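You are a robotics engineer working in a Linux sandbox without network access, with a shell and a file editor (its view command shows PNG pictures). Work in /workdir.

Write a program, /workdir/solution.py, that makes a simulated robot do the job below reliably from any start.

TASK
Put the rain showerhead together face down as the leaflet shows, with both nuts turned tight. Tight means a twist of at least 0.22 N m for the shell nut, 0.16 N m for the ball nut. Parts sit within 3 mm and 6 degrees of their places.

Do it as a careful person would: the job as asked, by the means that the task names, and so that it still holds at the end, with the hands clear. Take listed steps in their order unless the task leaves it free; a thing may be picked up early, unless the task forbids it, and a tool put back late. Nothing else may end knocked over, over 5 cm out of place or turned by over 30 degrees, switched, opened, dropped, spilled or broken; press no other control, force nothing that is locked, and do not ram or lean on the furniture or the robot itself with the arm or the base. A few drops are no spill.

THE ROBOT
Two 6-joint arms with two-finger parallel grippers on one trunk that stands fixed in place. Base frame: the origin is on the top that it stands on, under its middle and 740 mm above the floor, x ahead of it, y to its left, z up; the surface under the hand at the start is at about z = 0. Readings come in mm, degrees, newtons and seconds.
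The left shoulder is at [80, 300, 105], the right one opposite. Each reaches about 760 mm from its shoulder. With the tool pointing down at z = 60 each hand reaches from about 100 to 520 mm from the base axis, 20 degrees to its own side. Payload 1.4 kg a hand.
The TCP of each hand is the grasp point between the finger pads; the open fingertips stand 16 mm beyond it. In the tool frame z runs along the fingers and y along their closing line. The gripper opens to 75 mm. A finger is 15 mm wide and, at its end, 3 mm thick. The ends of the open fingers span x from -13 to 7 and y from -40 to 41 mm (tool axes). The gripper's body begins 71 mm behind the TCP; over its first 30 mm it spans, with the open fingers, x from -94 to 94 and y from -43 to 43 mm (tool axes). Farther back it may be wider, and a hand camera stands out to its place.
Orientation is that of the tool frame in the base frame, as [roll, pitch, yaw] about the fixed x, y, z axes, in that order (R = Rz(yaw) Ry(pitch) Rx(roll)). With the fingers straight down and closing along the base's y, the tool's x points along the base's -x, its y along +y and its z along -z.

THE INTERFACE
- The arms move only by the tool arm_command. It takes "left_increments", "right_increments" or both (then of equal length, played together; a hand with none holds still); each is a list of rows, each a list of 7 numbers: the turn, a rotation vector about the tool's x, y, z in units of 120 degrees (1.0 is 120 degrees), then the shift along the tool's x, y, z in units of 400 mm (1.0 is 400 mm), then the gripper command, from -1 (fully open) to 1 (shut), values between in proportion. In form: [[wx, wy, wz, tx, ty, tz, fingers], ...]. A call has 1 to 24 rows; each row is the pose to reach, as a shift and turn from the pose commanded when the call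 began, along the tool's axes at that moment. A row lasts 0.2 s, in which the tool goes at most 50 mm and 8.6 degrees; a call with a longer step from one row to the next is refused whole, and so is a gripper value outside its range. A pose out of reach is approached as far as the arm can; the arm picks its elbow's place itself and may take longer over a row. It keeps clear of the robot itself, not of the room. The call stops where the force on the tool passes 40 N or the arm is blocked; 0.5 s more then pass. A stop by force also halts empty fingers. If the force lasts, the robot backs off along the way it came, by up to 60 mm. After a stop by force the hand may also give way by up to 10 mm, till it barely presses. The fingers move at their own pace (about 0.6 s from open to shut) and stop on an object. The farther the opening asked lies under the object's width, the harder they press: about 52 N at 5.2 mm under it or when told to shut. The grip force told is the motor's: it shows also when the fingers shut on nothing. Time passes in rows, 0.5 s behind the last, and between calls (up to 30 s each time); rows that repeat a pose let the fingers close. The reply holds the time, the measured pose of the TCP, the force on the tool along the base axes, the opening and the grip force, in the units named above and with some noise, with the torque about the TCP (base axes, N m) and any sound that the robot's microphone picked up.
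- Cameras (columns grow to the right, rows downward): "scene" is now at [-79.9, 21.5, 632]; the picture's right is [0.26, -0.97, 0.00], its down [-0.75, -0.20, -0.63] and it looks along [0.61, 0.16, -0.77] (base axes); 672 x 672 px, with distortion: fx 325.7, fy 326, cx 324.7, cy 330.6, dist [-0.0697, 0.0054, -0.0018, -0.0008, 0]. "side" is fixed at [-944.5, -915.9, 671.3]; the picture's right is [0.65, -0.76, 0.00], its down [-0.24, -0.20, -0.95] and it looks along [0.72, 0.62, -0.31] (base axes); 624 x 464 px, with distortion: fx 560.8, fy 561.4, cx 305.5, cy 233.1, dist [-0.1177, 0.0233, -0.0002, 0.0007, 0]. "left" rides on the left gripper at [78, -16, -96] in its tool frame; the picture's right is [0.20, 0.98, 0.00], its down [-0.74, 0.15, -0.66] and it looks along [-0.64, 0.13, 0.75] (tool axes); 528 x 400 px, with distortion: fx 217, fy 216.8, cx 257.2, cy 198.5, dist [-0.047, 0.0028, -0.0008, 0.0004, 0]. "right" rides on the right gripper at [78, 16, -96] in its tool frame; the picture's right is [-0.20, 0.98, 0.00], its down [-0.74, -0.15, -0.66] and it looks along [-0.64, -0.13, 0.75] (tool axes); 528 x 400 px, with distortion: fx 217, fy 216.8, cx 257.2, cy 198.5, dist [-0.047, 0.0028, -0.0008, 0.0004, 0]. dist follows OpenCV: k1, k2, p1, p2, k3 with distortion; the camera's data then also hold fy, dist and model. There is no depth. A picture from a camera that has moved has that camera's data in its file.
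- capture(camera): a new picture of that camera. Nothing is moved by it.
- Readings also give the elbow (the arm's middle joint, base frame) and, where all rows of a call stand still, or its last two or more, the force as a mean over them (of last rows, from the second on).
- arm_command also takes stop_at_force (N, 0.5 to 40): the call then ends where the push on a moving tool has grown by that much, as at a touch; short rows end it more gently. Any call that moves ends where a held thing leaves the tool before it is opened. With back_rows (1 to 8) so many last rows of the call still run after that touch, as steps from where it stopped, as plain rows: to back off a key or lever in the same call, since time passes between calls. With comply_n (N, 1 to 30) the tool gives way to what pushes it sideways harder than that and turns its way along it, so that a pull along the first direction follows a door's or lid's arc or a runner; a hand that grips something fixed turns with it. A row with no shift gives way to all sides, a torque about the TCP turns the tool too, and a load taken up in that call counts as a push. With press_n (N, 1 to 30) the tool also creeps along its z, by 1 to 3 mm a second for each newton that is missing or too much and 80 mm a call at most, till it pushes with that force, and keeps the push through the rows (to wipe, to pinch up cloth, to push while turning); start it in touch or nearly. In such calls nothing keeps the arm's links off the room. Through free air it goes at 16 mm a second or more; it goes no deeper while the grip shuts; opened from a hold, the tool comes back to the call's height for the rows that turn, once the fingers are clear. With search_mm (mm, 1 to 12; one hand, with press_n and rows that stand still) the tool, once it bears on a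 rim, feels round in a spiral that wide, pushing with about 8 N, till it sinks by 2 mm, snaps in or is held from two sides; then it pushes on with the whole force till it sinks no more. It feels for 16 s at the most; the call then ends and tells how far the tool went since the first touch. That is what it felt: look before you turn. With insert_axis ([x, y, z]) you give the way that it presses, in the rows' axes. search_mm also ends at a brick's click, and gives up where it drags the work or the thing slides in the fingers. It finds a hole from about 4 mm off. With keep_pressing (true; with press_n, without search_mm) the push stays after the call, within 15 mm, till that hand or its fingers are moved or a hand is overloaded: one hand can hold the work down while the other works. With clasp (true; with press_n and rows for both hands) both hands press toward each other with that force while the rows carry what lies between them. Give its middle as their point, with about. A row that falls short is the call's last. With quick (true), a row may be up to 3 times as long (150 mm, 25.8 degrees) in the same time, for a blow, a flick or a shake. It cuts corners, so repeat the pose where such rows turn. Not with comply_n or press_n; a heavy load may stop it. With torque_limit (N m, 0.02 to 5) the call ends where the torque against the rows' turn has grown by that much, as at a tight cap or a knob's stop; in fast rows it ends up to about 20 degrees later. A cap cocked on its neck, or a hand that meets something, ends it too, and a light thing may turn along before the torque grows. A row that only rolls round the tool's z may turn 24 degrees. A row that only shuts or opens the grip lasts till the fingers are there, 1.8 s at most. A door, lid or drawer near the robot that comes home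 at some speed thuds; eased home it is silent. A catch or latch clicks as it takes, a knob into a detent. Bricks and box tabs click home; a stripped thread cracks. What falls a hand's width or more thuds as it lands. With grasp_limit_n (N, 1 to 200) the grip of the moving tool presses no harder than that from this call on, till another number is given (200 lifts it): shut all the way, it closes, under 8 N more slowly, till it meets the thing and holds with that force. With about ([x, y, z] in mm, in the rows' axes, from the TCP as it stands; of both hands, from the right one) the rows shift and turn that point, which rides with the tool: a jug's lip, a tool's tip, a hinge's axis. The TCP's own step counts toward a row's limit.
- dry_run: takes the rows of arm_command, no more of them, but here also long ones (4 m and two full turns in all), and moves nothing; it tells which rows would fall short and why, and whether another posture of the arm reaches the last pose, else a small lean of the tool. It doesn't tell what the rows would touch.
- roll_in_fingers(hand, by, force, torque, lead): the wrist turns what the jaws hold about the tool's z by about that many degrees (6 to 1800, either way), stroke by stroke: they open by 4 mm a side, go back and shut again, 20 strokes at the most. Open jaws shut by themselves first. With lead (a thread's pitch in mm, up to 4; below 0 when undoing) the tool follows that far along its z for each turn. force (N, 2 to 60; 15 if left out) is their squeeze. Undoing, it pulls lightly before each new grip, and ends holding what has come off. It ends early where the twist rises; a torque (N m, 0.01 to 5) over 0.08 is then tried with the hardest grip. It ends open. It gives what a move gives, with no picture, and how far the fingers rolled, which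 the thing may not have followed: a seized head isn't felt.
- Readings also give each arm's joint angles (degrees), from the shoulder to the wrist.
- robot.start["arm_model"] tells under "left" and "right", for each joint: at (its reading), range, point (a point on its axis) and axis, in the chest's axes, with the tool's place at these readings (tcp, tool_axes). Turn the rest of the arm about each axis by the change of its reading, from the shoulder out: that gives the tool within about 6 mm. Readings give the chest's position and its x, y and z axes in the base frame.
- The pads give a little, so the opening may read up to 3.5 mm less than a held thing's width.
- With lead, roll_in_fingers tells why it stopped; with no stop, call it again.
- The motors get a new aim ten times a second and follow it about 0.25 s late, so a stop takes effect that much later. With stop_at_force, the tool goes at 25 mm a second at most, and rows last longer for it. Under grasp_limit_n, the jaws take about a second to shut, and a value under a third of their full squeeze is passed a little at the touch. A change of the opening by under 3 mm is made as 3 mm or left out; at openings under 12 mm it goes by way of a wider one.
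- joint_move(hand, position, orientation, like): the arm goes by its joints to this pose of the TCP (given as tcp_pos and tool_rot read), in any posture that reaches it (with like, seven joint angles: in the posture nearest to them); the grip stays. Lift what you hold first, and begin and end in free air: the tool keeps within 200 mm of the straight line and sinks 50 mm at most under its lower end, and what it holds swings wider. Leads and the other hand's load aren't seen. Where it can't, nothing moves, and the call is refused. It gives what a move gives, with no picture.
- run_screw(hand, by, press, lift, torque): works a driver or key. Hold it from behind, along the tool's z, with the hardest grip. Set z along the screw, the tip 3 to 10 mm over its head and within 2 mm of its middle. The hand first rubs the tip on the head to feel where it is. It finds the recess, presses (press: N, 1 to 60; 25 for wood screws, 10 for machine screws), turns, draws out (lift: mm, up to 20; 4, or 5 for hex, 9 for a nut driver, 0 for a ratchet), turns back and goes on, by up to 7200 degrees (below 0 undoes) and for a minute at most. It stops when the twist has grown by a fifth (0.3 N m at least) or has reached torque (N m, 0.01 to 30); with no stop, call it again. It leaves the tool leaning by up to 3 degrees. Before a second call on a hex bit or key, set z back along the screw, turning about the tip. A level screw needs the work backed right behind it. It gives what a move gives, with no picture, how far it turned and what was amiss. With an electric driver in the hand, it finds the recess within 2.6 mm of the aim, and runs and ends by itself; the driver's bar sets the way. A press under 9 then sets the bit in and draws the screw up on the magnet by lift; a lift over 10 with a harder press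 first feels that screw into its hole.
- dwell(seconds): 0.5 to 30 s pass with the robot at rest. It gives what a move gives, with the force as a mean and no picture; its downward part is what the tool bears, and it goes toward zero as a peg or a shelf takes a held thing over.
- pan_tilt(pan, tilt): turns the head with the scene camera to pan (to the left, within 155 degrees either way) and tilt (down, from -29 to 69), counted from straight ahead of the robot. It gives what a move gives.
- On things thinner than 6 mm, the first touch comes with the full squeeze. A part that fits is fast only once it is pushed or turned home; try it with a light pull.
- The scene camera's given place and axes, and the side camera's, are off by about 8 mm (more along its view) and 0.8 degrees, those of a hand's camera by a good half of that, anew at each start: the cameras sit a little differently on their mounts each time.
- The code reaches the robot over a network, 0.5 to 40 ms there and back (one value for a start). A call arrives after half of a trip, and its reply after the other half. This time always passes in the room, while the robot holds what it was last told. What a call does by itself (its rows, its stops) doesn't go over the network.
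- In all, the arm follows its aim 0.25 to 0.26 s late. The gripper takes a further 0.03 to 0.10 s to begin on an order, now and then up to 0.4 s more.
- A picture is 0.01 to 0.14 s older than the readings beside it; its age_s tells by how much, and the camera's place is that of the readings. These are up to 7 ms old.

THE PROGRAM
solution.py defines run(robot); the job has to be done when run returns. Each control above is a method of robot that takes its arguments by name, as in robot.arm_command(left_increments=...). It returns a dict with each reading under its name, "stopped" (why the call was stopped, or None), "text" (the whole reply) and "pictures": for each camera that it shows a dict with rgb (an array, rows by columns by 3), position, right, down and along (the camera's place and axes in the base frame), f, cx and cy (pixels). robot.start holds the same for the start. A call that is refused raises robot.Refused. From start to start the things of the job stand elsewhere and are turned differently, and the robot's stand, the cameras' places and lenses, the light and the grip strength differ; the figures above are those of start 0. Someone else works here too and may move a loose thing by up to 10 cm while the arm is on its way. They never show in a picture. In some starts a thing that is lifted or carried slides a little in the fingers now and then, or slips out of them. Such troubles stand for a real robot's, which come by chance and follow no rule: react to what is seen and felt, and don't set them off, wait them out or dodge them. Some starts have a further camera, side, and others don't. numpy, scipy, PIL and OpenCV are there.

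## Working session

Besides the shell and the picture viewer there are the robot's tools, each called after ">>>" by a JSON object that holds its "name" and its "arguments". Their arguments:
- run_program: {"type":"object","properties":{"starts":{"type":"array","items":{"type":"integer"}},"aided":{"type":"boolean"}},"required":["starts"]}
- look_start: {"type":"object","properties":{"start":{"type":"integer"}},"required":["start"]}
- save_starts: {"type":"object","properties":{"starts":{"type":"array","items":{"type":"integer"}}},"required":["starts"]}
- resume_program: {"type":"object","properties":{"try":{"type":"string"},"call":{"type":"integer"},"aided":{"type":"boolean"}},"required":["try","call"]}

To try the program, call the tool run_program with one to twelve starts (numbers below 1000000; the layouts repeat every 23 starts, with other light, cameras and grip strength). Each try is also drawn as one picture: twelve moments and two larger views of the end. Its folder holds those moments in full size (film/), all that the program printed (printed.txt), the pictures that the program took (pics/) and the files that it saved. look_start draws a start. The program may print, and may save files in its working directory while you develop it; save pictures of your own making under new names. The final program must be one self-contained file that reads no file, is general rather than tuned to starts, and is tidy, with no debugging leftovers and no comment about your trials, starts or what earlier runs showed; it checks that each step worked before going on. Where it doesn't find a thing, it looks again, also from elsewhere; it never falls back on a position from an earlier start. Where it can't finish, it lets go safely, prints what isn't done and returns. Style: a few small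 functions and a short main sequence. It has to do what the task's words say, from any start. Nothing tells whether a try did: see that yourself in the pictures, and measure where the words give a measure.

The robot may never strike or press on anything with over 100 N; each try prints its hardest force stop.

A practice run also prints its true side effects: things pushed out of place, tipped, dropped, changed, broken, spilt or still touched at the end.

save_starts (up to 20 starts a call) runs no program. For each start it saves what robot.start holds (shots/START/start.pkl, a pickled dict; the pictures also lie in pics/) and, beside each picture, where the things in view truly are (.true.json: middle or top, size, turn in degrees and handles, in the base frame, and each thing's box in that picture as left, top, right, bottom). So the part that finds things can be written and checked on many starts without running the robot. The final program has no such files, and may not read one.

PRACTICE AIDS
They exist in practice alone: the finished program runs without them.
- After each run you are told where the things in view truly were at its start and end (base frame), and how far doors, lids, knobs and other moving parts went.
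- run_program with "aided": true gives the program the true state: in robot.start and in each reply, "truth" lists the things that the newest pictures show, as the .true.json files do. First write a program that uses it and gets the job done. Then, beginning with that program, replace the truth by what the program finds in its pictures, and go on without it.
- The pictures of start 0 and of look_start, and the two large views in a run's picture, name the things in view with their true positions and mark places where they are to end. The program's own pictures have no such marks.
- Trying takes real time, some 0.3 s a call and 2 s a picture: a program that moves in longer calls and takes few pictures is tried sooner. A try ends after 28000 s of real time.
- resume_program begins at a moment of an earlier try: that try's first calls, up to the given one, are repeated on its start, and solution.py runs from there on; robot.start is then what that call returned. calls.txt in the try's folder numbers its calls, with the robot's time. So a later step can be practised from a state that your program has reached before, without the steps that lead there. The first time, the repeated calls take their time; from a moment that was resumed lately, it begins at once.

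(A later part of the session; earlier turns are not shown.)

View /workdir/m1.png

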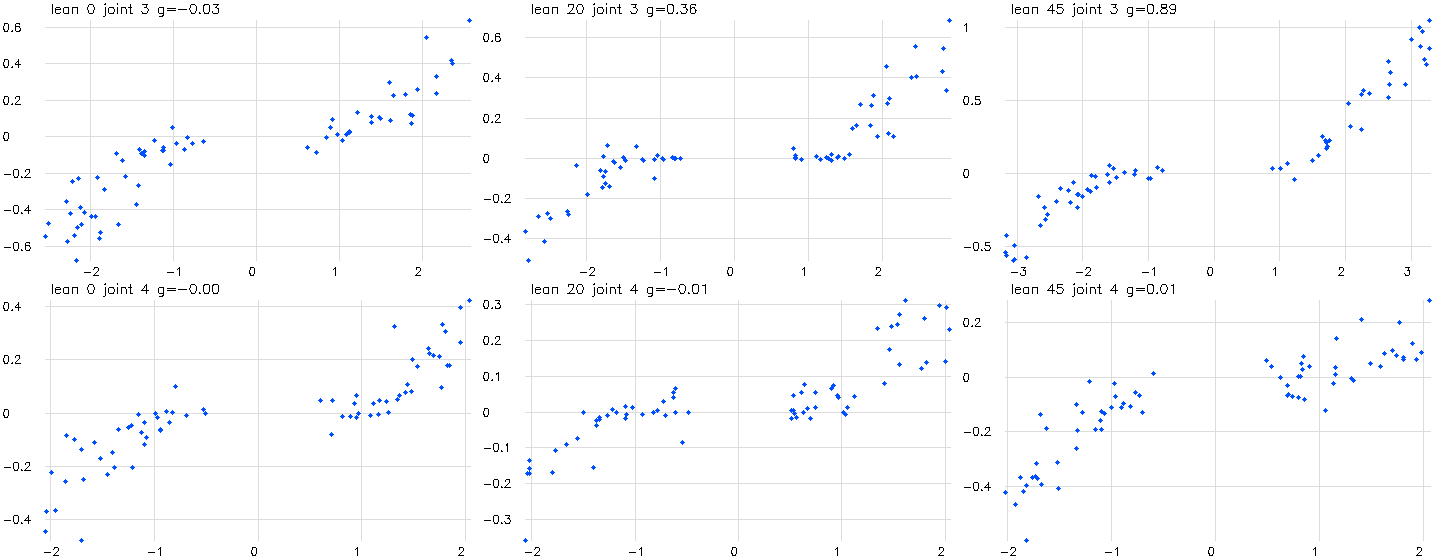

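```bash
cd /workdir && ls -la . src dev && wc -l src/* dev/*.py
```

```text
.:
total 2284
drwxr-xr-x  8 agent agent    4096 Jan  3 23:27 .
drwxr-xr-x 22 root  root     4096 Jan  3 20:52 ..
drwxr-xr-x  3 agent agent    4096 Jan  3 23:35 dev
-rw-r--r--  1 agent agent    1063 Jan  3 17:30 lay.py
-rw-r--r--  1 agent agent   50145 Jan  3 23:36 m1.png
-rw-r--r--  1 agent agent 2233791 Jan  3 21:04 m2.png
drwxr-xr-x  2 agent agent    4096 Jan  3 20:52 pics
drwxr-xr-x 44 agent agent    4096 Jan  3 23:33 runs
drwxr-xr-x 42 agent agent    4096 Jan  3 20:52 shots
-rw-r--r--  1 agent agent      65 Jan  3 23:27 solution.py
drwxr-xr-x  3 agent agent    4096 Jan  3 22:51 src
drwxr-xr-x  3 agent agent    4096 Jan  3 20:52 start0

dev:
total 267428
drwxr-xr-x 3 agent agent     4096 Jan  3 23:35 .
drwxr-xr-x 8 agent agent     4096 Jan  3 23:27 ..
drwxr-xr-x 2 agent agent     4096 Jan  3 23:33 __pycache__
-rw-r--r-- 1 agent agent     3721 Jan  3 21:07 base.py
-rw-r--r-- 1 agent agent     4061 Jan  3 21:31 cal1.py
-rw-r--r-- 1 agent agent     2258 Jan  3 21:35 cal2.py
-rw-r--r-- 1 agent agent     1196 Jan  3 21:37 cal3.py
-rw-r--r-- 1 agent agent     1812 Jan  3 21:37 cal4.py
-rw-r--r-- 1 agent agent 33827161 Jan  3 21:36 cal_0.pkl
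-rw-r--r-- 1 agent agent 39031938 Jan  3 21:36 cal_1.pkl
-rw-r--r-- 1 agent agent 18703858 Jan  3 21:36 cal_10.pkl
-rw-r--r-- 1 agent agent 39000200 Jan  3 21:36 cal_22.pkl
-rw-r--r-- 1 agent agent 37711722 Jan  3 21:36 cal_3.pkl
-rw-r--r-- 1 agent agent 39253619 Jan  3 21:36 cal_5.pkl
-rw-r--r-- 1 agent agent 39042031 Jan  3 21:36 cal_8.pkl
-rw-r--r-- 1 agent agent       37 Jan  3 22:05 ck.txt
-rw-r--r-- 1 agent agent     3742 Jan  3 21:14 collect.py
-rw-r--r-- 1 agent agent     1072 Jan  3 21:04 crops.py
-rw-r--r-- 1 agent agent     1435 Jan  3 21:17 dots.py
-rw-r--r-- 1 agent agent     1196 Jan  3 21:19 fine.py
-rw-r--r-- 1 agent agent     1132 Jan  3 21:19 fr2.py
-rw-r--r-- 1 agent agent      636 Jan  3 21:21 fr3.py
-rw-r--r-- 1 agent agent      849 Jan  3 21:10 frp.py
-rw-r--r-- 1 agent agent     3071 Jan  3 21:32 geo.py
-rw-r--r-- 1 agent agent 25366999 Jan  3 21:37 grips.pkl
-rw-r--r-- 1 agent agent     6396 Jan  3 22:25 h.py
-rw-r--r-- 1 agent agent     1616 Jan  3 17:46 kin.py
-rwxr-xr-x 1 agent agent      110 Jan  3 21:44 last.sh
-rw-r--r-- 1 agent agent      946 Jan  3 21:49 lead.py
-rw-r--r-- 1 agent agent     2985 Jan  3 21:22 mot.py
-rw-r--r-- 1 agent agent      775 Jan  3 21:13 mounts.py
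-rw-r--r-- 1 agent agent      901 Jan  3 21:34 ov.py
-rw-r--r-- 1 agent agent     1311 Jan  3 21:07 plot.py
-rw-r--r-- 1 agent agent  1716978 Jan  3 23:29 probe.pkl
-rw-r--r-- 1 agent agent    11888 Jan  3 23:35 pulse.npy
-rw-r--r-- 1 agent agent     2115 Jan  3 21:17 rec.py
-rw-r--r-- 1 agent agent     1781 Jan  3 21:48 see.py
-rw-r--r-- 1 agent agent     1705 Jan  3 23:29 selfc.py
-rw-r--r-- 1 agent agent     1389 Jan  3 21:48 sq.py
-rw-r--r-- 1 agent agent      882 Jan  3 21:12 tex.py
-rw-r--r-- 1 agent agent      600 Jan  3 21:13 tops.py
-rw-r--r-- 1 agent agent      781 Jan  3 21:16 v1.py
-rw-r--r-- 1 agent agent     1136 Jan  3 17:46 ws.py
-rw-r--r-- 1 agent agent     2034 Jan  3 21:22 x1.py
-rw-r--r-- 1 agent agent      841 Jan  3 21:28 x2.py
-rw-r--r-- 1 agent agent     2369 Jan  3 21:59 x3.py
-rw-r--r-- 1 agent agent     1925 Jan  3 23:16 x4.py
-rw-r--r-- 1 agent agent      698 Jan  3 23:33 x5.py

src:
total 68
drwxr-xr-x 3 agent agent  4096 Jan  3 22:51 .
drwxr-xr-x 8 agent agent  4096 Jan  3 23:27 ..
drwxr-xr-x 2 agent agent  4096 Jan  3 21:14 __pycache__
-rw-r--r-- 1 agent agent  4537 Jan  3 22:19 a_geometry.py
-rw-r--r-- 1 agent agent  9249 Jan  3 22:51 b_shapes.py
-rw-r--r-- 1 agent agent  7217 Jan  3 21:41 c_vision.py
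-rw-r--r-- 1 agent agent  6607 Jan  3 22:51 d_world.py
-rw-r--r-- 1 agent agent 12002 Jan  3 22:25 e_arm.py
-rw-r--r-- 1 agent agent  8019 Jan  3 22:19 g_handling.py
      0 src/__pycache__
    140 src/a_geometry.py
    186 src/b_shapes.py
    124 src/c_vision.py
    152 src/d_world.py
    234 src/e_arm.py
    189 src/g_handling.py
     78 dev/base.py
     65 dev/cal1.py
     36 dev/cal2.py
     15 dev/cal3.py
     25 dev/cal4.py
     69 dev/collect.py
     17 dev/crops.py
     22 dev/dots.py
     25 dev/fine.py
     26 dev/fr2.py
     15 dev/fr3.py
     14 dev/frp.py
     45 dev/geo.py
    107 dev/h.py
     37 dev/kin.py
     20 dev/lead.py
     53 dev/mot.py
     11 dev/mounts.py
     16 dev/ov.py
     21 dev/plot.py
     44 dev/rec.py
     28 dev/see.py
     29 dev/selfc.py
     18 dev/sq.py
     14 dev/tex.py
     13 dev/tops.py
     15 dev/v1.py
     26 dev/ws.py
     35 dev/x1.py
     16 dev/x2.py
     32 dev/x3.py
     29 dev/x4.py
     13 dev/x5.py
   2054 totalwc: src/__pycache__: Is a directory
```

```bash
cd /workdir && cat src/a_*.py src/b_*.py src/c_*.py
```

```text
"""Puts the rain showerhead together, face down, in the leaflet's order."""
from collections import namedtuple
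from types import SimpleNamespace

import cv2
import numpy as np
from scipy import ndimage
from scipy.linalg import block_diag
from scipy.spatial import ConvexHull
from scipy.spatial.transform import Rotation

# ---------------------------------------------------------------- geometry
# Lengths are in mm, angles in degrees, poses are 4 x 4 matrices.

UP = np.array([0.0, 0.0, 1.0])


def pose(position=(0, 0, 0), rotation=np.eye(3)):
    T = np.eye(4)
    T[:3, :3], T[:3, 3] = rotation, position
    return T


def turn(vector):
    return cv2.Rodrigues(np.radians(np.asarray(vector, float)))[0]


def turn_vector(rotation):
    return Rotation.from_matrix(rotation).as_rotvec(degrees=True)


def inverse(T):
    return pose(-T[:3, :3].T @ T[:3, 3], T[:3, :3].T)


def apply(T, points):
    return np.asarray(points, float) @ T[:3, :3].T + T[:3, 3]


def upright(position, yaw=0.0):
    return pose(position, turn([0, 0, yaw]))


def raised(T, height):
    return pose([0, 0, height]) @ T


def nudged(T, change):
    """T shifted by change[:3] and turned by change[3:], both in its own axes."""
    return T @ pose(change[:3], turn(change[3:]))


def difference(A, B):
    """The change that nudges A onto B."""
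    D = inverse(A) @ B
    return np.r_[D[:3, 3], turn_vector(D[:3, :3])]


def bearing(vector):
    return np.degrees(np.arctan2(vector[1], vector[0]))


def heading(angle):
    return np.array([np.cos(np.radians(angle)), np.sin(np.radians(angle)), 0.0])


def wrap(angle, period=360.0):
    return (angle + period / 2) % period - period / 2


def norm(v):
    return np.linalg.norm(v, axis=-1)


def unit(v):
    return v / np.maximum(norm(v), 1e-9)[..., None]


# -------------------------------------------------------------- kinematics
# Joints: swing, shoulder, elbow, wrist pitch, wrist yaw, roll. Poses count from the arm's foot.

BASES = {"left": np.array([60.0, 300.0, 0.0]), "right": np.array([60.0, -300.0, 0.0])}
SHOULDER = np.array([20.0, 0.0, 105.0])
UPPER_ARM = np.array([0.0, 0.0, 264.0])
FOREARM = np.array([-60.0, 0.0, 245.0])
WRIST = np.array([0.0, 0.0, 74.0])
HAND = np.array([44.0, 0.0, 166.3])
JOINT_LOW = np.array([-145.0, -85.0, 3.0, -87.5, -86.0, -117.5])
JOINT_HIGH = np.array([145.0, 115.0, 172.0, 87.5, 86.0, 117.5])


def chain(q):
    """The shoulder, elbow, two wrist points and TCP, and the tool's rotation."""
    swing = turn([0, 0, q[0]])
    points = [swing @ SHOULDER]
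    for link, pitch in zip((UPPER_ARM, FOREARM, WRIST), np.cumsum(q[1:4])):
        R = swing @ turn([0, pitch, 0])
        points.append(points[-1] + R @ link)
    R = R @ turn([q[4], 0, 0]) @ turn([0, 0, q[5]])
    return np.array(points + [points[-1] + R @ HAND]), R


def forward(q):
    points, R = chain(q)
    return pose(points[-1], R)


def joints_for(T):
    """Joint angles for a tool pose; beyond reach the elbow comes out under its limit."""
    centre = T[:3, 3] - T[:3, :3] @ HAND
    swing = bearing(centre)
    M = turn([0, 0, -swing]) @ T[:3, :3]
    pitch = np.degrees(np.arctan2(M[0, 2], M[2, 2])) % 360
    yaw = -np.degrees(np.arcsin(np.clip(M[1, 2], -1, 1)))
    roll = np.degrees(np.arctan2(M[1, 0], M[1, 1]))
    x, _, z = turn([0, 0, -swing]) @ centre - turn([0, pitch, 0]) @ WRIST - SHOULDER
    a, b = norm(UPPER_ARM), norm(FOREARM)
    bend = np.arccos(np.clip((x * x + z * z - a * a - b * b) / (2 * a * b), -1, 1))
    shoulder = np.degrees(np.arctan2(x, z) - np.arctan2(b * np.sin(bend), a + b * np.cos(bend)))
    elbow = np.degrees(bend - np.arctan2(FOREARM[0], FOREARM[2]))
    return np.array([swing, shoulder, elbow, pitch - shoulder - elbow, yaw, roll])


def spare_travel(q):
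    return min((q - JOINT_LOW).min(), (JOINT_HIGH - q).min())


def gravity_torques(q):
    """About what the arm's weight puts on each joint, in N m."""
    points, R = chain(np.r_[0, q[1:]])
    centres = np.vstack([(points[:3] + points[1:4]) / 2, points[3] + R @ [10, 0, 70]])
    weights = np.array([0.0128, 0.0098, 0.0059, 0.0088])
    x, y = (centres[3] - points[3])[:2] * weights[3]
    pitching = [weights[k:] @ (centres[k:, 0] - points[k, 0]) for k in range(3)]
    return np.array([0, *pitching, -y * np.cos(np.radians(q[1:4].sum())), R[:, 2] @ [-y, x, 0]])


def pointing(position, facing, lean=0.0):
    """A tool pose with the fingers down, leaning forward along the bearing that its camera faces."""
    return pose(position, turn([0, 0, facing]) @ turn([0, 180 - lean, 0]))
from a_geometry import *

# ------------------------------------------------------------------ shapes
# A mark is a short piece of something visible: its point, its direction and its look.

EDGE, BRIGHT_LINE, DARK_LINE = 0, 1, 2


def circle(radius, z, look=EDGE, centre=(0, 0, 0), span=360):
    count = int(min(radius * span / 180 + 10, 60))
    a = np.radians((np.arange(count) + 0.5) / count * span - span / 2)
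    points = np.c_[radius * np.cos(a), radius * np.sin(a), z + 0 * a] + centre
    return np.c_[points, -np.sin(a), np.cos(a), 0 * a, look + 0 * a]


def stroke(start, end, count, look=EDGE):
    start, end = np.array([start, end], float)
    points = start + np.outer((np.arange(count) + 0.5) / count, end - start)
    return np.c_[points, np.tile([*unit(end - start), look], (count, 1))]


def dot(radius, angle, z):
    point = heading(angle) * radius + UP * z
    return np.vstack([stroke(point - axis, point + axis, 1, DARK_LINE) for axis in np.eye(3)[:2]])


def mirrored(*marks):
    return np.vstack([np.vstack(marks) * [1, side, 1, 1, side, 1, 1] for side in (1, -1)])


def sixfold(*marks):
    m = np.vstack(marks)
    turns = [turn([0, 0, 60 * k]) for k in range(6)]
    return np.vstack([np.c_[m[:, :3] @ R, m[:, 3:6] @ R, m[:, 6]] for R in turns])


class Block:
    """A convex solid."""

    def __init__(self, corners):
        self.corners = np.array(corners, float)
        self.planes = np.unique(ConvexHull(self.corners).equations.round(4), axis=0)

    def hides(self, points, eye, margin=2.0):
        near, far = (p @ self.planes[:, :3].T + self.planes[:, 3] - margin for p in (points, eye))
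        crossing = near / (near - far + 1e-9)
        enters = np.where(near > far, crossing, 0).max(1, initial=0)
        return enters < np.where(near > far, 1, crossing).min(1, initial=1)


class Shape:
    """A turned part, from its profile of (radius, height), with the origin under its middle."""

    def __init__(self, profile, colour=None, marks=None, extra=(), slab=None, period=0):
        self.profile = np.array(profile, float)
        self.colour, self.slab, self.period = colour, slab, period
        corners = [circle(r, z) for r, z in profile if r > 0]
        self.marks = np.vstack([*(marks or corners), *extra])
        self.radius = max(norm(self.marks[:, :2]).max(), self.profile[:, 0].max())
        self.height = self.profile[:, 1].max()
        self.tiers = [(self.radius, min(self.height, 13)), *[(r, z) for r, z in profile if z > 13]]
        self.middle = UP * self.height / 2
        self.extent = np.hypot(self.radius, self.height / 2)
        section = np.zeros((320, 320), np.uint8)
        cv2.fillPoly(section, [np.int32(self.profile * 4 + [0, 4])], 1)
        self.section = cv2.erode(section, np.ones((3, 3))) > 0
        steps = np.diff(self.profile, axis=0)
        self.walls = np.array([[*(start + step * (k + 0.5) / count), *unit(step[::-1] * [1, -1])]
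                               for start, step in zip(self.profile, steps)
                               for count in [int(norm(step) / 3.14) + 1] for k in range(count)])
        self.points = self.surface()

    def hides(self, points, eye):
        hidden = self.slab.hides(points, eye, -0.3) if self.slab else np.zeros(len(points), bool)
        rays = unit(eye - points)
        along = np.sum((self.middle - points) * rays, axis=1)
        half = np.sqrt(np.maximum(self.extent ** 2 + along ** 2 - norm(self.middle - points) ** 2, 0))
        near = (half > 0) & (along + half > 0)
        steps = np.linspace(np.maximum(along - half, 0.7), along + half, int(self.extent * 0.6) + 12).T[near]
        x, y, z = np.moveaxis(points[near, None] + steps[..., None] * rays[near, None], 2, 0)
        cells = np.clip([z * 4 + 4.5, np.sqrt(x * x + y * y) * 4 + 0.5], 0, 319).astype(int)
        hidden[near] |= self.section[tuple(cells)].any(1)
        return hidden

    def outline(self, eye):
        """The marks, and the lines along which the outer walls turn away from the eye."""
        r, z, out, up = self.walls[self.walls[:, 2] > 0.1].T
        cosine = (out * r + up * (z - eye[2])) / (out * norm(eye[:2]) + 1e-9)
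        marks = [self.marks]
        for side in (1, -1):
            a = np.arctan2(eye[1], eye[0]) + side * np.arccos(np.clip(cosine, -1, 1))
            points = np.c_[r * np.cos(a), r * np.sin(a), z]
            along = unit(np.cross(np.c_[out * np.cos(a), out * np.sin(a), up], points - eye))
            marks.append(np.c_[points, along, EDGE + 0 * a][np.abs(cosine) < 1])
        return np.vstack(marks)

    def surface(self):
        points = np.vstack([circle(r, z)[::3, :3] for r, z in self.walls[:, :2]])
        if self.slab:
            top = self.slab.corners[self.slab.corners[:, 2] > 0]
            points = np.vstack([points[::3], top * [0.5, 0.5, 1], top * [0.85, 0.85, 1]])
        return points[::len(points) // 120 + 1]


def ring(inner, outer, bottom, top, colour):
    return Shape([(inner, bottom), (outer, bottom), (outer, top), (inner, top)], colour)


def face_plate():
    rows = [(35, 11), (46, 17), (56, 7), (56, 20), (65, 10), (65, 21)]
    sector = sixfold(mirrored(*[dot(r, angle, 3.3) for r, angle in rows]), dot(46, 0, 3.3), dot(65, 0, 3.3),
                     stroke(heading(30) * 30 + UP * 8.6, heading(30) * 68 + UP * 8.6, 6, BRIGHT_LINE))
    marks = [sector, circle(73.7, 12.9, BRIGHT_LINE), circle(26.3, 8.9, BRIGHT_LINE),
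             circle(13, 3.3), circle(13, 46.1), circle(12.5, 75.6), circle(10.1, 75.5)]
    profile = [(0, 0), (75, 0), (75, 13), (72, 13), (72, 3), (13, 3), (13, 76), (10, 76), (10, 70), (0, 70)]
    return Shape(profile, marks=marks, period=60)


def nozzle_pad():
    """The origin is under the boss and x points to the plate's rim."""
    inner, outer = np.array([-19.8, 13.4, 0]), np.array([13, 32.5, 0])
    marks = [circle(3.8, 19.5)]
    for z in (0.8, 8.4):
        arc = circle(70, z, centre=(-47.7, 0, 0), span=54)[::2]
        marks += [arc, mirrored(stroke(inner + UP * z, outer + UP * z, 9),
                                stroke(inner + UP * z, inner * [1, 0, 0] + UP * z, 3))]
    plan = np.vstack([arc[:, :3] * [1, 1, 0], inner, outer, inner * [1, -1, 0], outer * [1, -1, 0]])
    slab = Block(np.vstack([plan + UP * 0.8, plan + UP * 8.4]))
    return Shape([(3, 8), (6.2, 8), (6.2, 18), (3.8, 19.5)], "blue", marks, slab=slab, period=360)


def spreader_disc():
    holes = sixfold(circle(7.9, 4.3, centre=(48, 0, 0)))
    profile = [(13.5, 1.4), (69.0, 1.4), (69.0, 4.0), (19.8, 4.0), (19.8, 14.1), (13.5, 14.1)]
    return Shape(profile, "white", extra=[holes], period=60)


def back_shell():
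    profile = [(72, 0), (74.6, 0), (74.6, 4), (70, 11), (21, 24), (21, 35), (13.5, 35), (13.5, 20)]
    return Shape(profile, marks=[circle(74.6, 4), circle(21, 24), circle(21, 35), circle(13.5, 35)])


def ball_joint():
    ball = [(25 * np.sin(a) / 2, 11 - 25 * np.cos(a) / 2) for a in np.radians(np.arange(30, 136, 15))]
    profile = [(0, 0), *ball, (10.3, 20.8), (10.3, 38), (7.0, 38.6), (7.0, 30), (0, 30)]
    return Shape(profile, marks=[circle(10.3, 20.8), circle(9.7, 38.6), circle(7.0, 38.6)])


def ball_nut():
    profile = [(14, 0), (17.4, 0), (17.4, 31), (11.0, 31.8), (11.0, 29), (14, 29)]
    return Shape(profile, marks=[circle(17.4, -0.2), circle(17.3, 30.9), circle(11.0, 31.8)])


SHAPES = {
    "face plate": face_plate(),
    "jet ring": ring(13.6, 23.9, 0.4, 8.3, "black"),
    "nozzle pad": nozzle_pad(),
    "spreader disc": spreader_disc(),
    "stem seal": ring(13.5, 18.9, 0.7, 7.6, "red"),
    "back shell": back_shell(),
    "shell nut": ring(13.4, 20.9, 0.5, 10.3, "brass"),
    "flow limiter": ring(0, 8.9, 0.5, 11.2, "green"),
    "ball seat": ring(9.4, 12.8, 0.3, 9.2, "yellow"),
    "ball joint": ball_joint(),
    "ball nut": ball_nut(),
    "inlet strainer": Shape([(0, 0.6), (6.3, 0.6), (6.3, 7.9), (9.5, 7.9), (9.5, 15.3), (6.0, 15.3), (0, 15.3)], "orange"),
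}

# The gripper in the tool frame; a finger's y counts from its inner face.
FINGER = np.array([(x, y, z) for z, back, front, thick in
                   [(16, -5, 6, 3), (6, -16, 6, 4), (-42, -55, 7, 20), (-64, -94, 7, 22)]
                   for x in (back, front) for y in (0, thick)])
FINGERS = {side: Block(FINGER * [1, side, 1]) for side in (1, -1)}
FINGER_EDGES = np.vstack([stroke((5.7, 3.5, 12.3), (6.1, 7.6, -12), 10), stroke((6.1, 7.6, -12), (6.4, 14.9, -30), 8),
                          stroke((-16.5, 0.6, 6), (-33.6, 0.6, -20), 10), stroke((5.7, 1.3, 15.6), (5.7, 2.3, 15.6), 3)])
PALM = Block([(x, y, z) for x in (-85, -5) for y in (-45, 45) for z in (-55, -90)])
TIP = np.array([0.0, 0.0, 16.0])


def gripper_balls(gap):
    """Balls (x, y, z, radius) that cover the fingers, the palm, the wrist and the camera."""
    finger = [(0, 2, 11, 5), (-4, 3, 0, 9), (-3, 5, -16, 10), (-20, 5, -16, 10), (-6, 9, -35, 14),
              (-32, 9, -35, 14), (-6, 10, -55, 15), (-32, 10, -55, 15), (-58, 10, -55, 15), (-82, 10, -66, 15)]
    fingers = [(x, side * (y + gap / 2), z, r) for x, y, z, r in finger for side in (1, -1)]
    return np.array(fingers + [(-44, 0, -100, 45), (-44, 0, -160, 45), (15, 0, -120, 15), (45, 0, -115, 18),
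                               (87, 15, -106, 22), (87, -15, -106, 22)])
from b_shapes import *

# ---------------------------------------------------------------- pictures

HUES = {"red": (3, 11), "orange": (21, 10), "brass": (37, 12), "yellow": (44, 12),
        "green": (122, 35), "blue": (203, 25)}


def sample(image, pixels, how=cv2.INTER_LINEAR):
    flat = np.float32(pixels).reshape(len(pixels), -1, 2)
    values = cv2.remap(image, flat, None, how, borderMode=cv2.BORDER_REPLICATE)
    return values.reshape(pixels.shape[:-1] + image.shape[2:])


def ramp(value, low, high):
    return np.clip((value - low) / (high - low), 0, 1)


class Picture:
    """A camera picture with the grey of the table made neutral, and its edge directions."""

    def __init__(self, data):
        self.focal = np.array([data["f"], data.get("fy", data["f"])])
        self.centre = np.array([data["cx"], data["cy"]])
        self.lens = np.array(data.get("dist", [0.0] * 5), float)
        rgb = np.float32(data["rgb"])
        self.size = np.array(rgb.shape[1::-1])
        some = cv2.resize(rgb, (48, 48), interpolation=cv2.INTER_AREA).reshape(-1, 3) + 1
        dark = some[some.sum(1) <= np.median(some.sum(1))]
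        self.rgb = rgb / np.median(dark / dark.mean(1, keepdims=True), axis=0)
        self.soft = cv2.GaussianBlur(self.rgb, (0, 0), 0.8)
        dx, dy = (cv2.Sobel(self.soft, -1, *order, scale=1 / 8) for order in ((1, 0), (0, 1)))
        tensor = [cv2.transform(product, np.full((1, 3), 1 / 3)) for product in (dx * dx, dy * dy, dx * dy)]
        xx, yy, xy = (cv2.GaussianBlur(t, (0, 0), 0.7) for t in tensor)
        self.grain = max(np.sqrt(np.percentile((xx + yy)[::4, ::4], 35)), 0.3)
        self.directions = np.dstack([xx - yy, 2 * xy]) / (xx + yy + (3 * self.grain) ** 2)[..., None]

    def project(self, points):
        x, y = np.clip(points[:, :2] / np.maximum(points[:, 2:], 1), -1.8, 1.8).T
        k1, k2, p1, p2, k3 = self.lens
        s = x * x + y * y
        radial = 1 + s * (k1 + s * (k2 + s * k3)) + 2 * (p1 * y + p2 * x)
        return np.c_[x * radial + p2 * s, y * radial + p1 * s] * self.focal + self.centre

    def ray(self, pixel):
        flat = ((pixel - self.centre) / self.focal).reshape(1, 1, 2)
        return unit(np.r_[cv2.undistortPoints(flat, np.eye(3), self.lens).ravel(), 1])

    def shows(self, points, border=4):
        pixels = self.project(points)
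        return (points[:, 2] > 20) & np.all((pixels > border) & (pixels < self.size - border), axis=1)

    def marks(self, T, marks):
        """Where marks appear, and the direction across them."""
        pixels = self.project(apply(T, marks[:, :3]))
        along = unit(self.project(apply(T, marks[:, :3] + 0.1 * marks[:, 3:6])) - pixels)
        return pixels, along[:, ::-1] * [1, -1]

    def likeness(self, colour, pixels):
        """From 0 to 1: how well the picture has this colour at rows of pixels."""
        hue, saturation, value = cv2.split(cv2.cvtColor(sample(self.soft, pixels), cv2.COLOR_RGB2HSV))
        if colour == "white":
            return ramp(value, 90, 140) * ramp(saturation, 0.4, 0.25)
        if colour == "black":
            return ramp(value, 110, 75)
        middle, width = HUES[colour]
        return ramp(np.abs(wrap(hue - middle)), 1.5 * width, 0.7 * width) * ramp(saturation, 0.15, 0.3)

    def offsets(self, pixels, across, looks, reach):
        """For each mark: how far across it the best match lies, and how clear that is."""
        steps = np.arange(-6.5, 6.6, 0.5)
        line = pixels[:, None] + steps[:, None] * across[:, None]
        beside = (across[:, ::-1] * [1, -1])[:, None] * 0.8
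        strip = sum(sample(self.rgb, line + k * beside, cv2.INTER_CUBIC) for k in (-1, 0, 1)) / 3
        slope = norm(ndimage.gaussian_filter1d(strip, 1.3, axis=1, order=1)) * 2 / np.sqrt(3)
        grey = strip.mean(2)
        ridge = ndimage.gaussian_filter1d(grey, 1.6, axis=1) - ndimage.gaussian_filter1d(grey, 3.5, axis=1)
        response = np.choose(looks.astype(int)[:, None], [slope, ridge, -ridge])[:, 3:-3]
        before, here, after = response[:, :-2], response[:, 1:-1], response[:, 2:]
        peaks = np.maximum(here, 0) * (here >= before) * (here > after)
        best = np.arange(len(pixels)), (peaks * np.exp(-(steps[4:-4] / reach) ** 2)).argmax(1)
        between = (after - before)[best] / np.maximum((2 * here - before - after)[best], 1e-6) / 4
        clarity = peaks[best] ** 2 / (peaks[best] ** 2 + (4 * self.grain) ** 2)
        return steps[4:-4][best[1]] + np.clip(between, -0.25, 0.25), clarity

    def slide(self, T, marks, spread, colour=None, surface=()):
        """T moved across the picture, within its spread, to where the marks match best; and their score."""
        middle = marks[:, :3].mean(0, keepdims=True)
        centre = apply(T, middle)
        pixel = self.project(centre)[0]
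        moves = np.array([self.project(apply(nudged(T, d), middle))[0] - pixel for d in np.eye(6)])
        spread = moves.T @ spread @ moves + np.eye(2)
        wide, high = np.minimum(3.5 * np.sqrt(np.diag(spread)), 45).astype(int)
        shifts = np.mgrid[-wide:wide + 1, -high:high + 1].reshape(2, -1).T
        distance = np.sum(shifts @ np.linalg.inv(spread) * shifts, axis=1)
        keep = (distance < 13) & ((shifts.sum(1) % 2 == 0) | (len(shifts) < 600))
        shifts, distance = shifts[keep], distance[keep]
        lines = marks[marks[:, 6] != DARK_LINE]
        pixels, across = self.marks(T, lines[::len(lines) // 120 + 1] if len(lines) else marks)
        x, y = across.T
        found = sample(self.directions, pixels[:, None] + shifts)
        score = np.einsum("msk,mk->s", found, np.c_[x * x - y * y, 2 * x * y]) / len(pixels)
        if colour and len(surface):
            score += 0.6 * (self.likeness(colour, self.project(apply(T, surface))[:, None] + shifts).mean(0) - 1)
        best = np.argmax(score - 0.012 * distance)
        return pose(self.ray(pixel + shifts[best]) * norm(centre) - centre[0]) @ T, score[best]

    def refine(self, T, marks, expected, spread):
        """Fits T to the marks' matches. Gives it with what they tell of it, and the share that agrees."""
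        prior = np.linalg.inv(spread + np.diag([0.3] * 3 + [0.1] * 3))
        for reach in (3.0, 2.5, 2.0, 1.5, 1.5, None):
            pixels, across = self.marks(T, marks)
            offsets, clarity = self.offsets(pixels, across, marks[:, 6], reach or 1.5)
            shifted = [self.project(apply(T, marks[:, :3] + axis)) - pixels for axis in np.eye(3) * 0.1]
            pull = np.einsum("amk,mk->ma", shifted, across) * 10
            slopes = np.c_[pull, np.radians(np.cross(marks[:, :3], pull))]
            weights = clarity / (1 + (offsets / (0.33 * (reach or 1.5))) ** 2)
            weighted = slopes.T * weights / (0.3 ** 2 * (1 + weights.sum() / 20))
            information, tug = weighted @ slopes, weighted @ offsets
            if reach:
                T = nudged(T, np.linalg.solve(information + prior, tug + prior @ difference(T, expected)))
        change = difference(expected, T)
        return SimpleNamespace(T=T, information=information, tug=tug, marks=marks, surprise=change @ prior @ change,
                               agreement=np.mean(clarity * (np.abs(offsets) < 0.8)))
```

```bash
cd /workdir && cat src/d_*.py
```

```text
from c_vision import *

# ------------------------------------------------- what is known, and how well
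# One Kalman filter holds the arms' errors, the cameras' mounts and the parts' poses.


def carried(T):
    """Takes a small shift and turn from T's own axes to those of its parent."""
    R = T[:3, :3]
    A = np.kron(np.eye(2), R)
    A[:3, 3:] = np.radians(np.cross(T[:3, 3], R.T).T)
    return A


class Body:
    """Something whose pose T is counted from its parent: the room, a hand or the plate."""

    def __init__(self, world, T, sigmas, parent=None):
        self.world, self.T, self.parent = world, T, parent
        self.slot = world.add(self, sigmas)

    def pose(self):
        return self.parent.pose() @ self.T if self.parent else self.T

    def position(self):
        return self.pose()[:3, 3]

    def hangs_from(self, other):
        return self.parent is other or bool(self.parent and self.parent.hangs_from(other))

    def adjust(self, change):
        self.T = nudged(self.T, change)

    def freedom(self):
        return np.eye(6)

    def motions(self):
        """How the body moves in the room with each unknown of the filter."""
        J = self.parent.motions() if self.parent else np.zeros((6, len(self.world.spread)))
        J[:, self.slot] += carried(self.pose()) @ self.freedom()
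        return J

    def seen_from(self, other=None):
        """Its pose as counted from another body, and how that changes with each unknown."""
        T, J = self.pose(), self.motions()
        if other is None:
            return T, carried(inverse(T)) @ J
        return inverse(other.pose()) @ T, carried(inverse(T)) @ (J - other.motions())

    def loosen(self, sigmas):
        self.world.spread[self.slot, self.slot] += np.diag(np.square(sigmas))

    def reset(self, T, sigmas, parent=None):
        self.T, self.parent = T, parent
        self.world.spread[self.slot] = self.world.spread[:, self.slot] = 0
        self.loosen(sigmas)

    def attach(self, parent):
        F = np.eye(len(self.world.spread))
        self.T, F[self.slot] = self.seen_from(parent)
        self.parent, self.world.spread = parent, F @ self.world.spread @ F.T

    def assume(self, other, T, sigmas):
        """Takes in that the body is at T from the other, within sigmas along and about its own axes."""
        self.world.learn(self, other, T, np.diag(np.asarray(sigmas, float) ** -2))


class Part(Body):
    def __init__(self, world, name):
        super().__init__(world, np.eye(4), np.zeros(6))
        self.name, self.shape, self.known, self.squash = name, SHAPES[name], False, 0.0

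    def squashed(self, marks):
        """The marks as the fingers, which close along y, press them out of shape."""
        across = self.T[1, :3]
        return marks - np.outer((marks[:, :3] - self.shape.middle) @ across * self.squash, np.r_[across, 0, 0, 0, 0])


class World:
    def __init__(self):
        self.bodies, self.spread = [], np.zeros((0, 0))
        self.arms, self.parts = [], []

    def add(self, body, sigmas):
        self.bodies.append(body)
        self.spread = block_diag(self.spread, np.diag(np.square(sigmas)))
        return slice(len(self.spread) - len(sigmas), len(self.spread))

    def learn(self, body, other, T, information, tug=0):
        """Takes in that the body was found at T as counted from the other."""
        done = np.zeros(len(self.spread))
        for _ in range(3):
            expected, H = body.seen_from(other)
            gain = self.spread @ H.T @ np.linalg.inv(np.eye(6) + information @ H @ self.spread @ H.T)
            change = gain @ (information @ (difference(expected, T) + H @ done) + tug) - done
            for each in self.bodies:
                each.adjust(change[each.slot])
            done += change
            if np.abs(change).max() < 0.7:
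                break
        spread = self.spread - gain @ information @ (H @ self.spread)
        self.spread = (spread + spread.T) / 2

    def solids(self):
        solids = [(part.pose(), part.shape) for part in self.parts if part.known]
        for arm in self.arms:
            solids += [(arm.pose() @ pose([0, side * arm.gap / 2, 0]), FINGERS[side]) for side in FINGERS]
            solids.append((arm.pose(), PALM))
        return solids

    def in_sight(self, picture, camera, points):
        C = camera.pose()
        free = picture.shows(apply(inverse(C), points))
        for T, solid in self.solids():
            if free.any():
                free[free] = ~solid.hides(*(apply(inverse(T), p) for p in (points[free], C[:3, 3])))
        return free

    def match(self, picture, camera, part, guesses=((0,) * 6,)):
        """Fits the part to the picture near where it is expected; None if too little of it shows."""
        expected, H = part.seen_from(camera)
        spread, shape, tries = H @ self.spread @ H.T, part.shape, []
        if not picture.shows(apply(expected, [shape.middle]), -shape.radius / 2)[0]:
            return None
        for T in [nudged(expected, guess) for guess in guesses]:
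            marks = shape.outline(inverse(T)[:3, 3])
            free = self.in_sight(picture, camera, apply(camera.pose() @ T, np.vstack([marks[:, :3], shape.points])))
            marks, surface = part.squashed(marks[free[:len(marks)]]), shape.points[free[len(marks):]]
            if len(marks) >= 14:
                tries.append((*picture.slide(T, marks, spread, shape.colour, surface), marks, surface))
        if not tries:
            return None
        T, score, marks, surface = max(tries, key=lambda each: each[1])
        found = picture.refine(T, marks, expected, spread)
        found.score = score
        depth = np.r_[inverse(found.T)[:3, 3] * (0.002 + part.squash / 5), 0, 0, 0]
        blur = np.eye(6) + found.information @ np.outer(depth, depth)
        found.information, found.tug = np.linalg.solve(blur, found.information), np.linalg.solve(blur, found.tug)
        found.colour = 1.0
        if shape.colour and len(surface):
            found.colour = picture.likeness(shape.colour, picture.project(apply(found.T, surface))[None]).mean()
        return found

    def observe(self, picture, camera, parts):
        """Learns from each of the parts that the picture shows where expected, and gives those."""
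        seen = []
        for part in parts:
            found = self.match(picture, camera, part)
            if found and found.agreement > 0.42 and found.colour > 0.5 and found.surprise < 25:
                self.learn(part, camera, found.T, found.information, found.tug)
                seen.append(part)
        return seen
```

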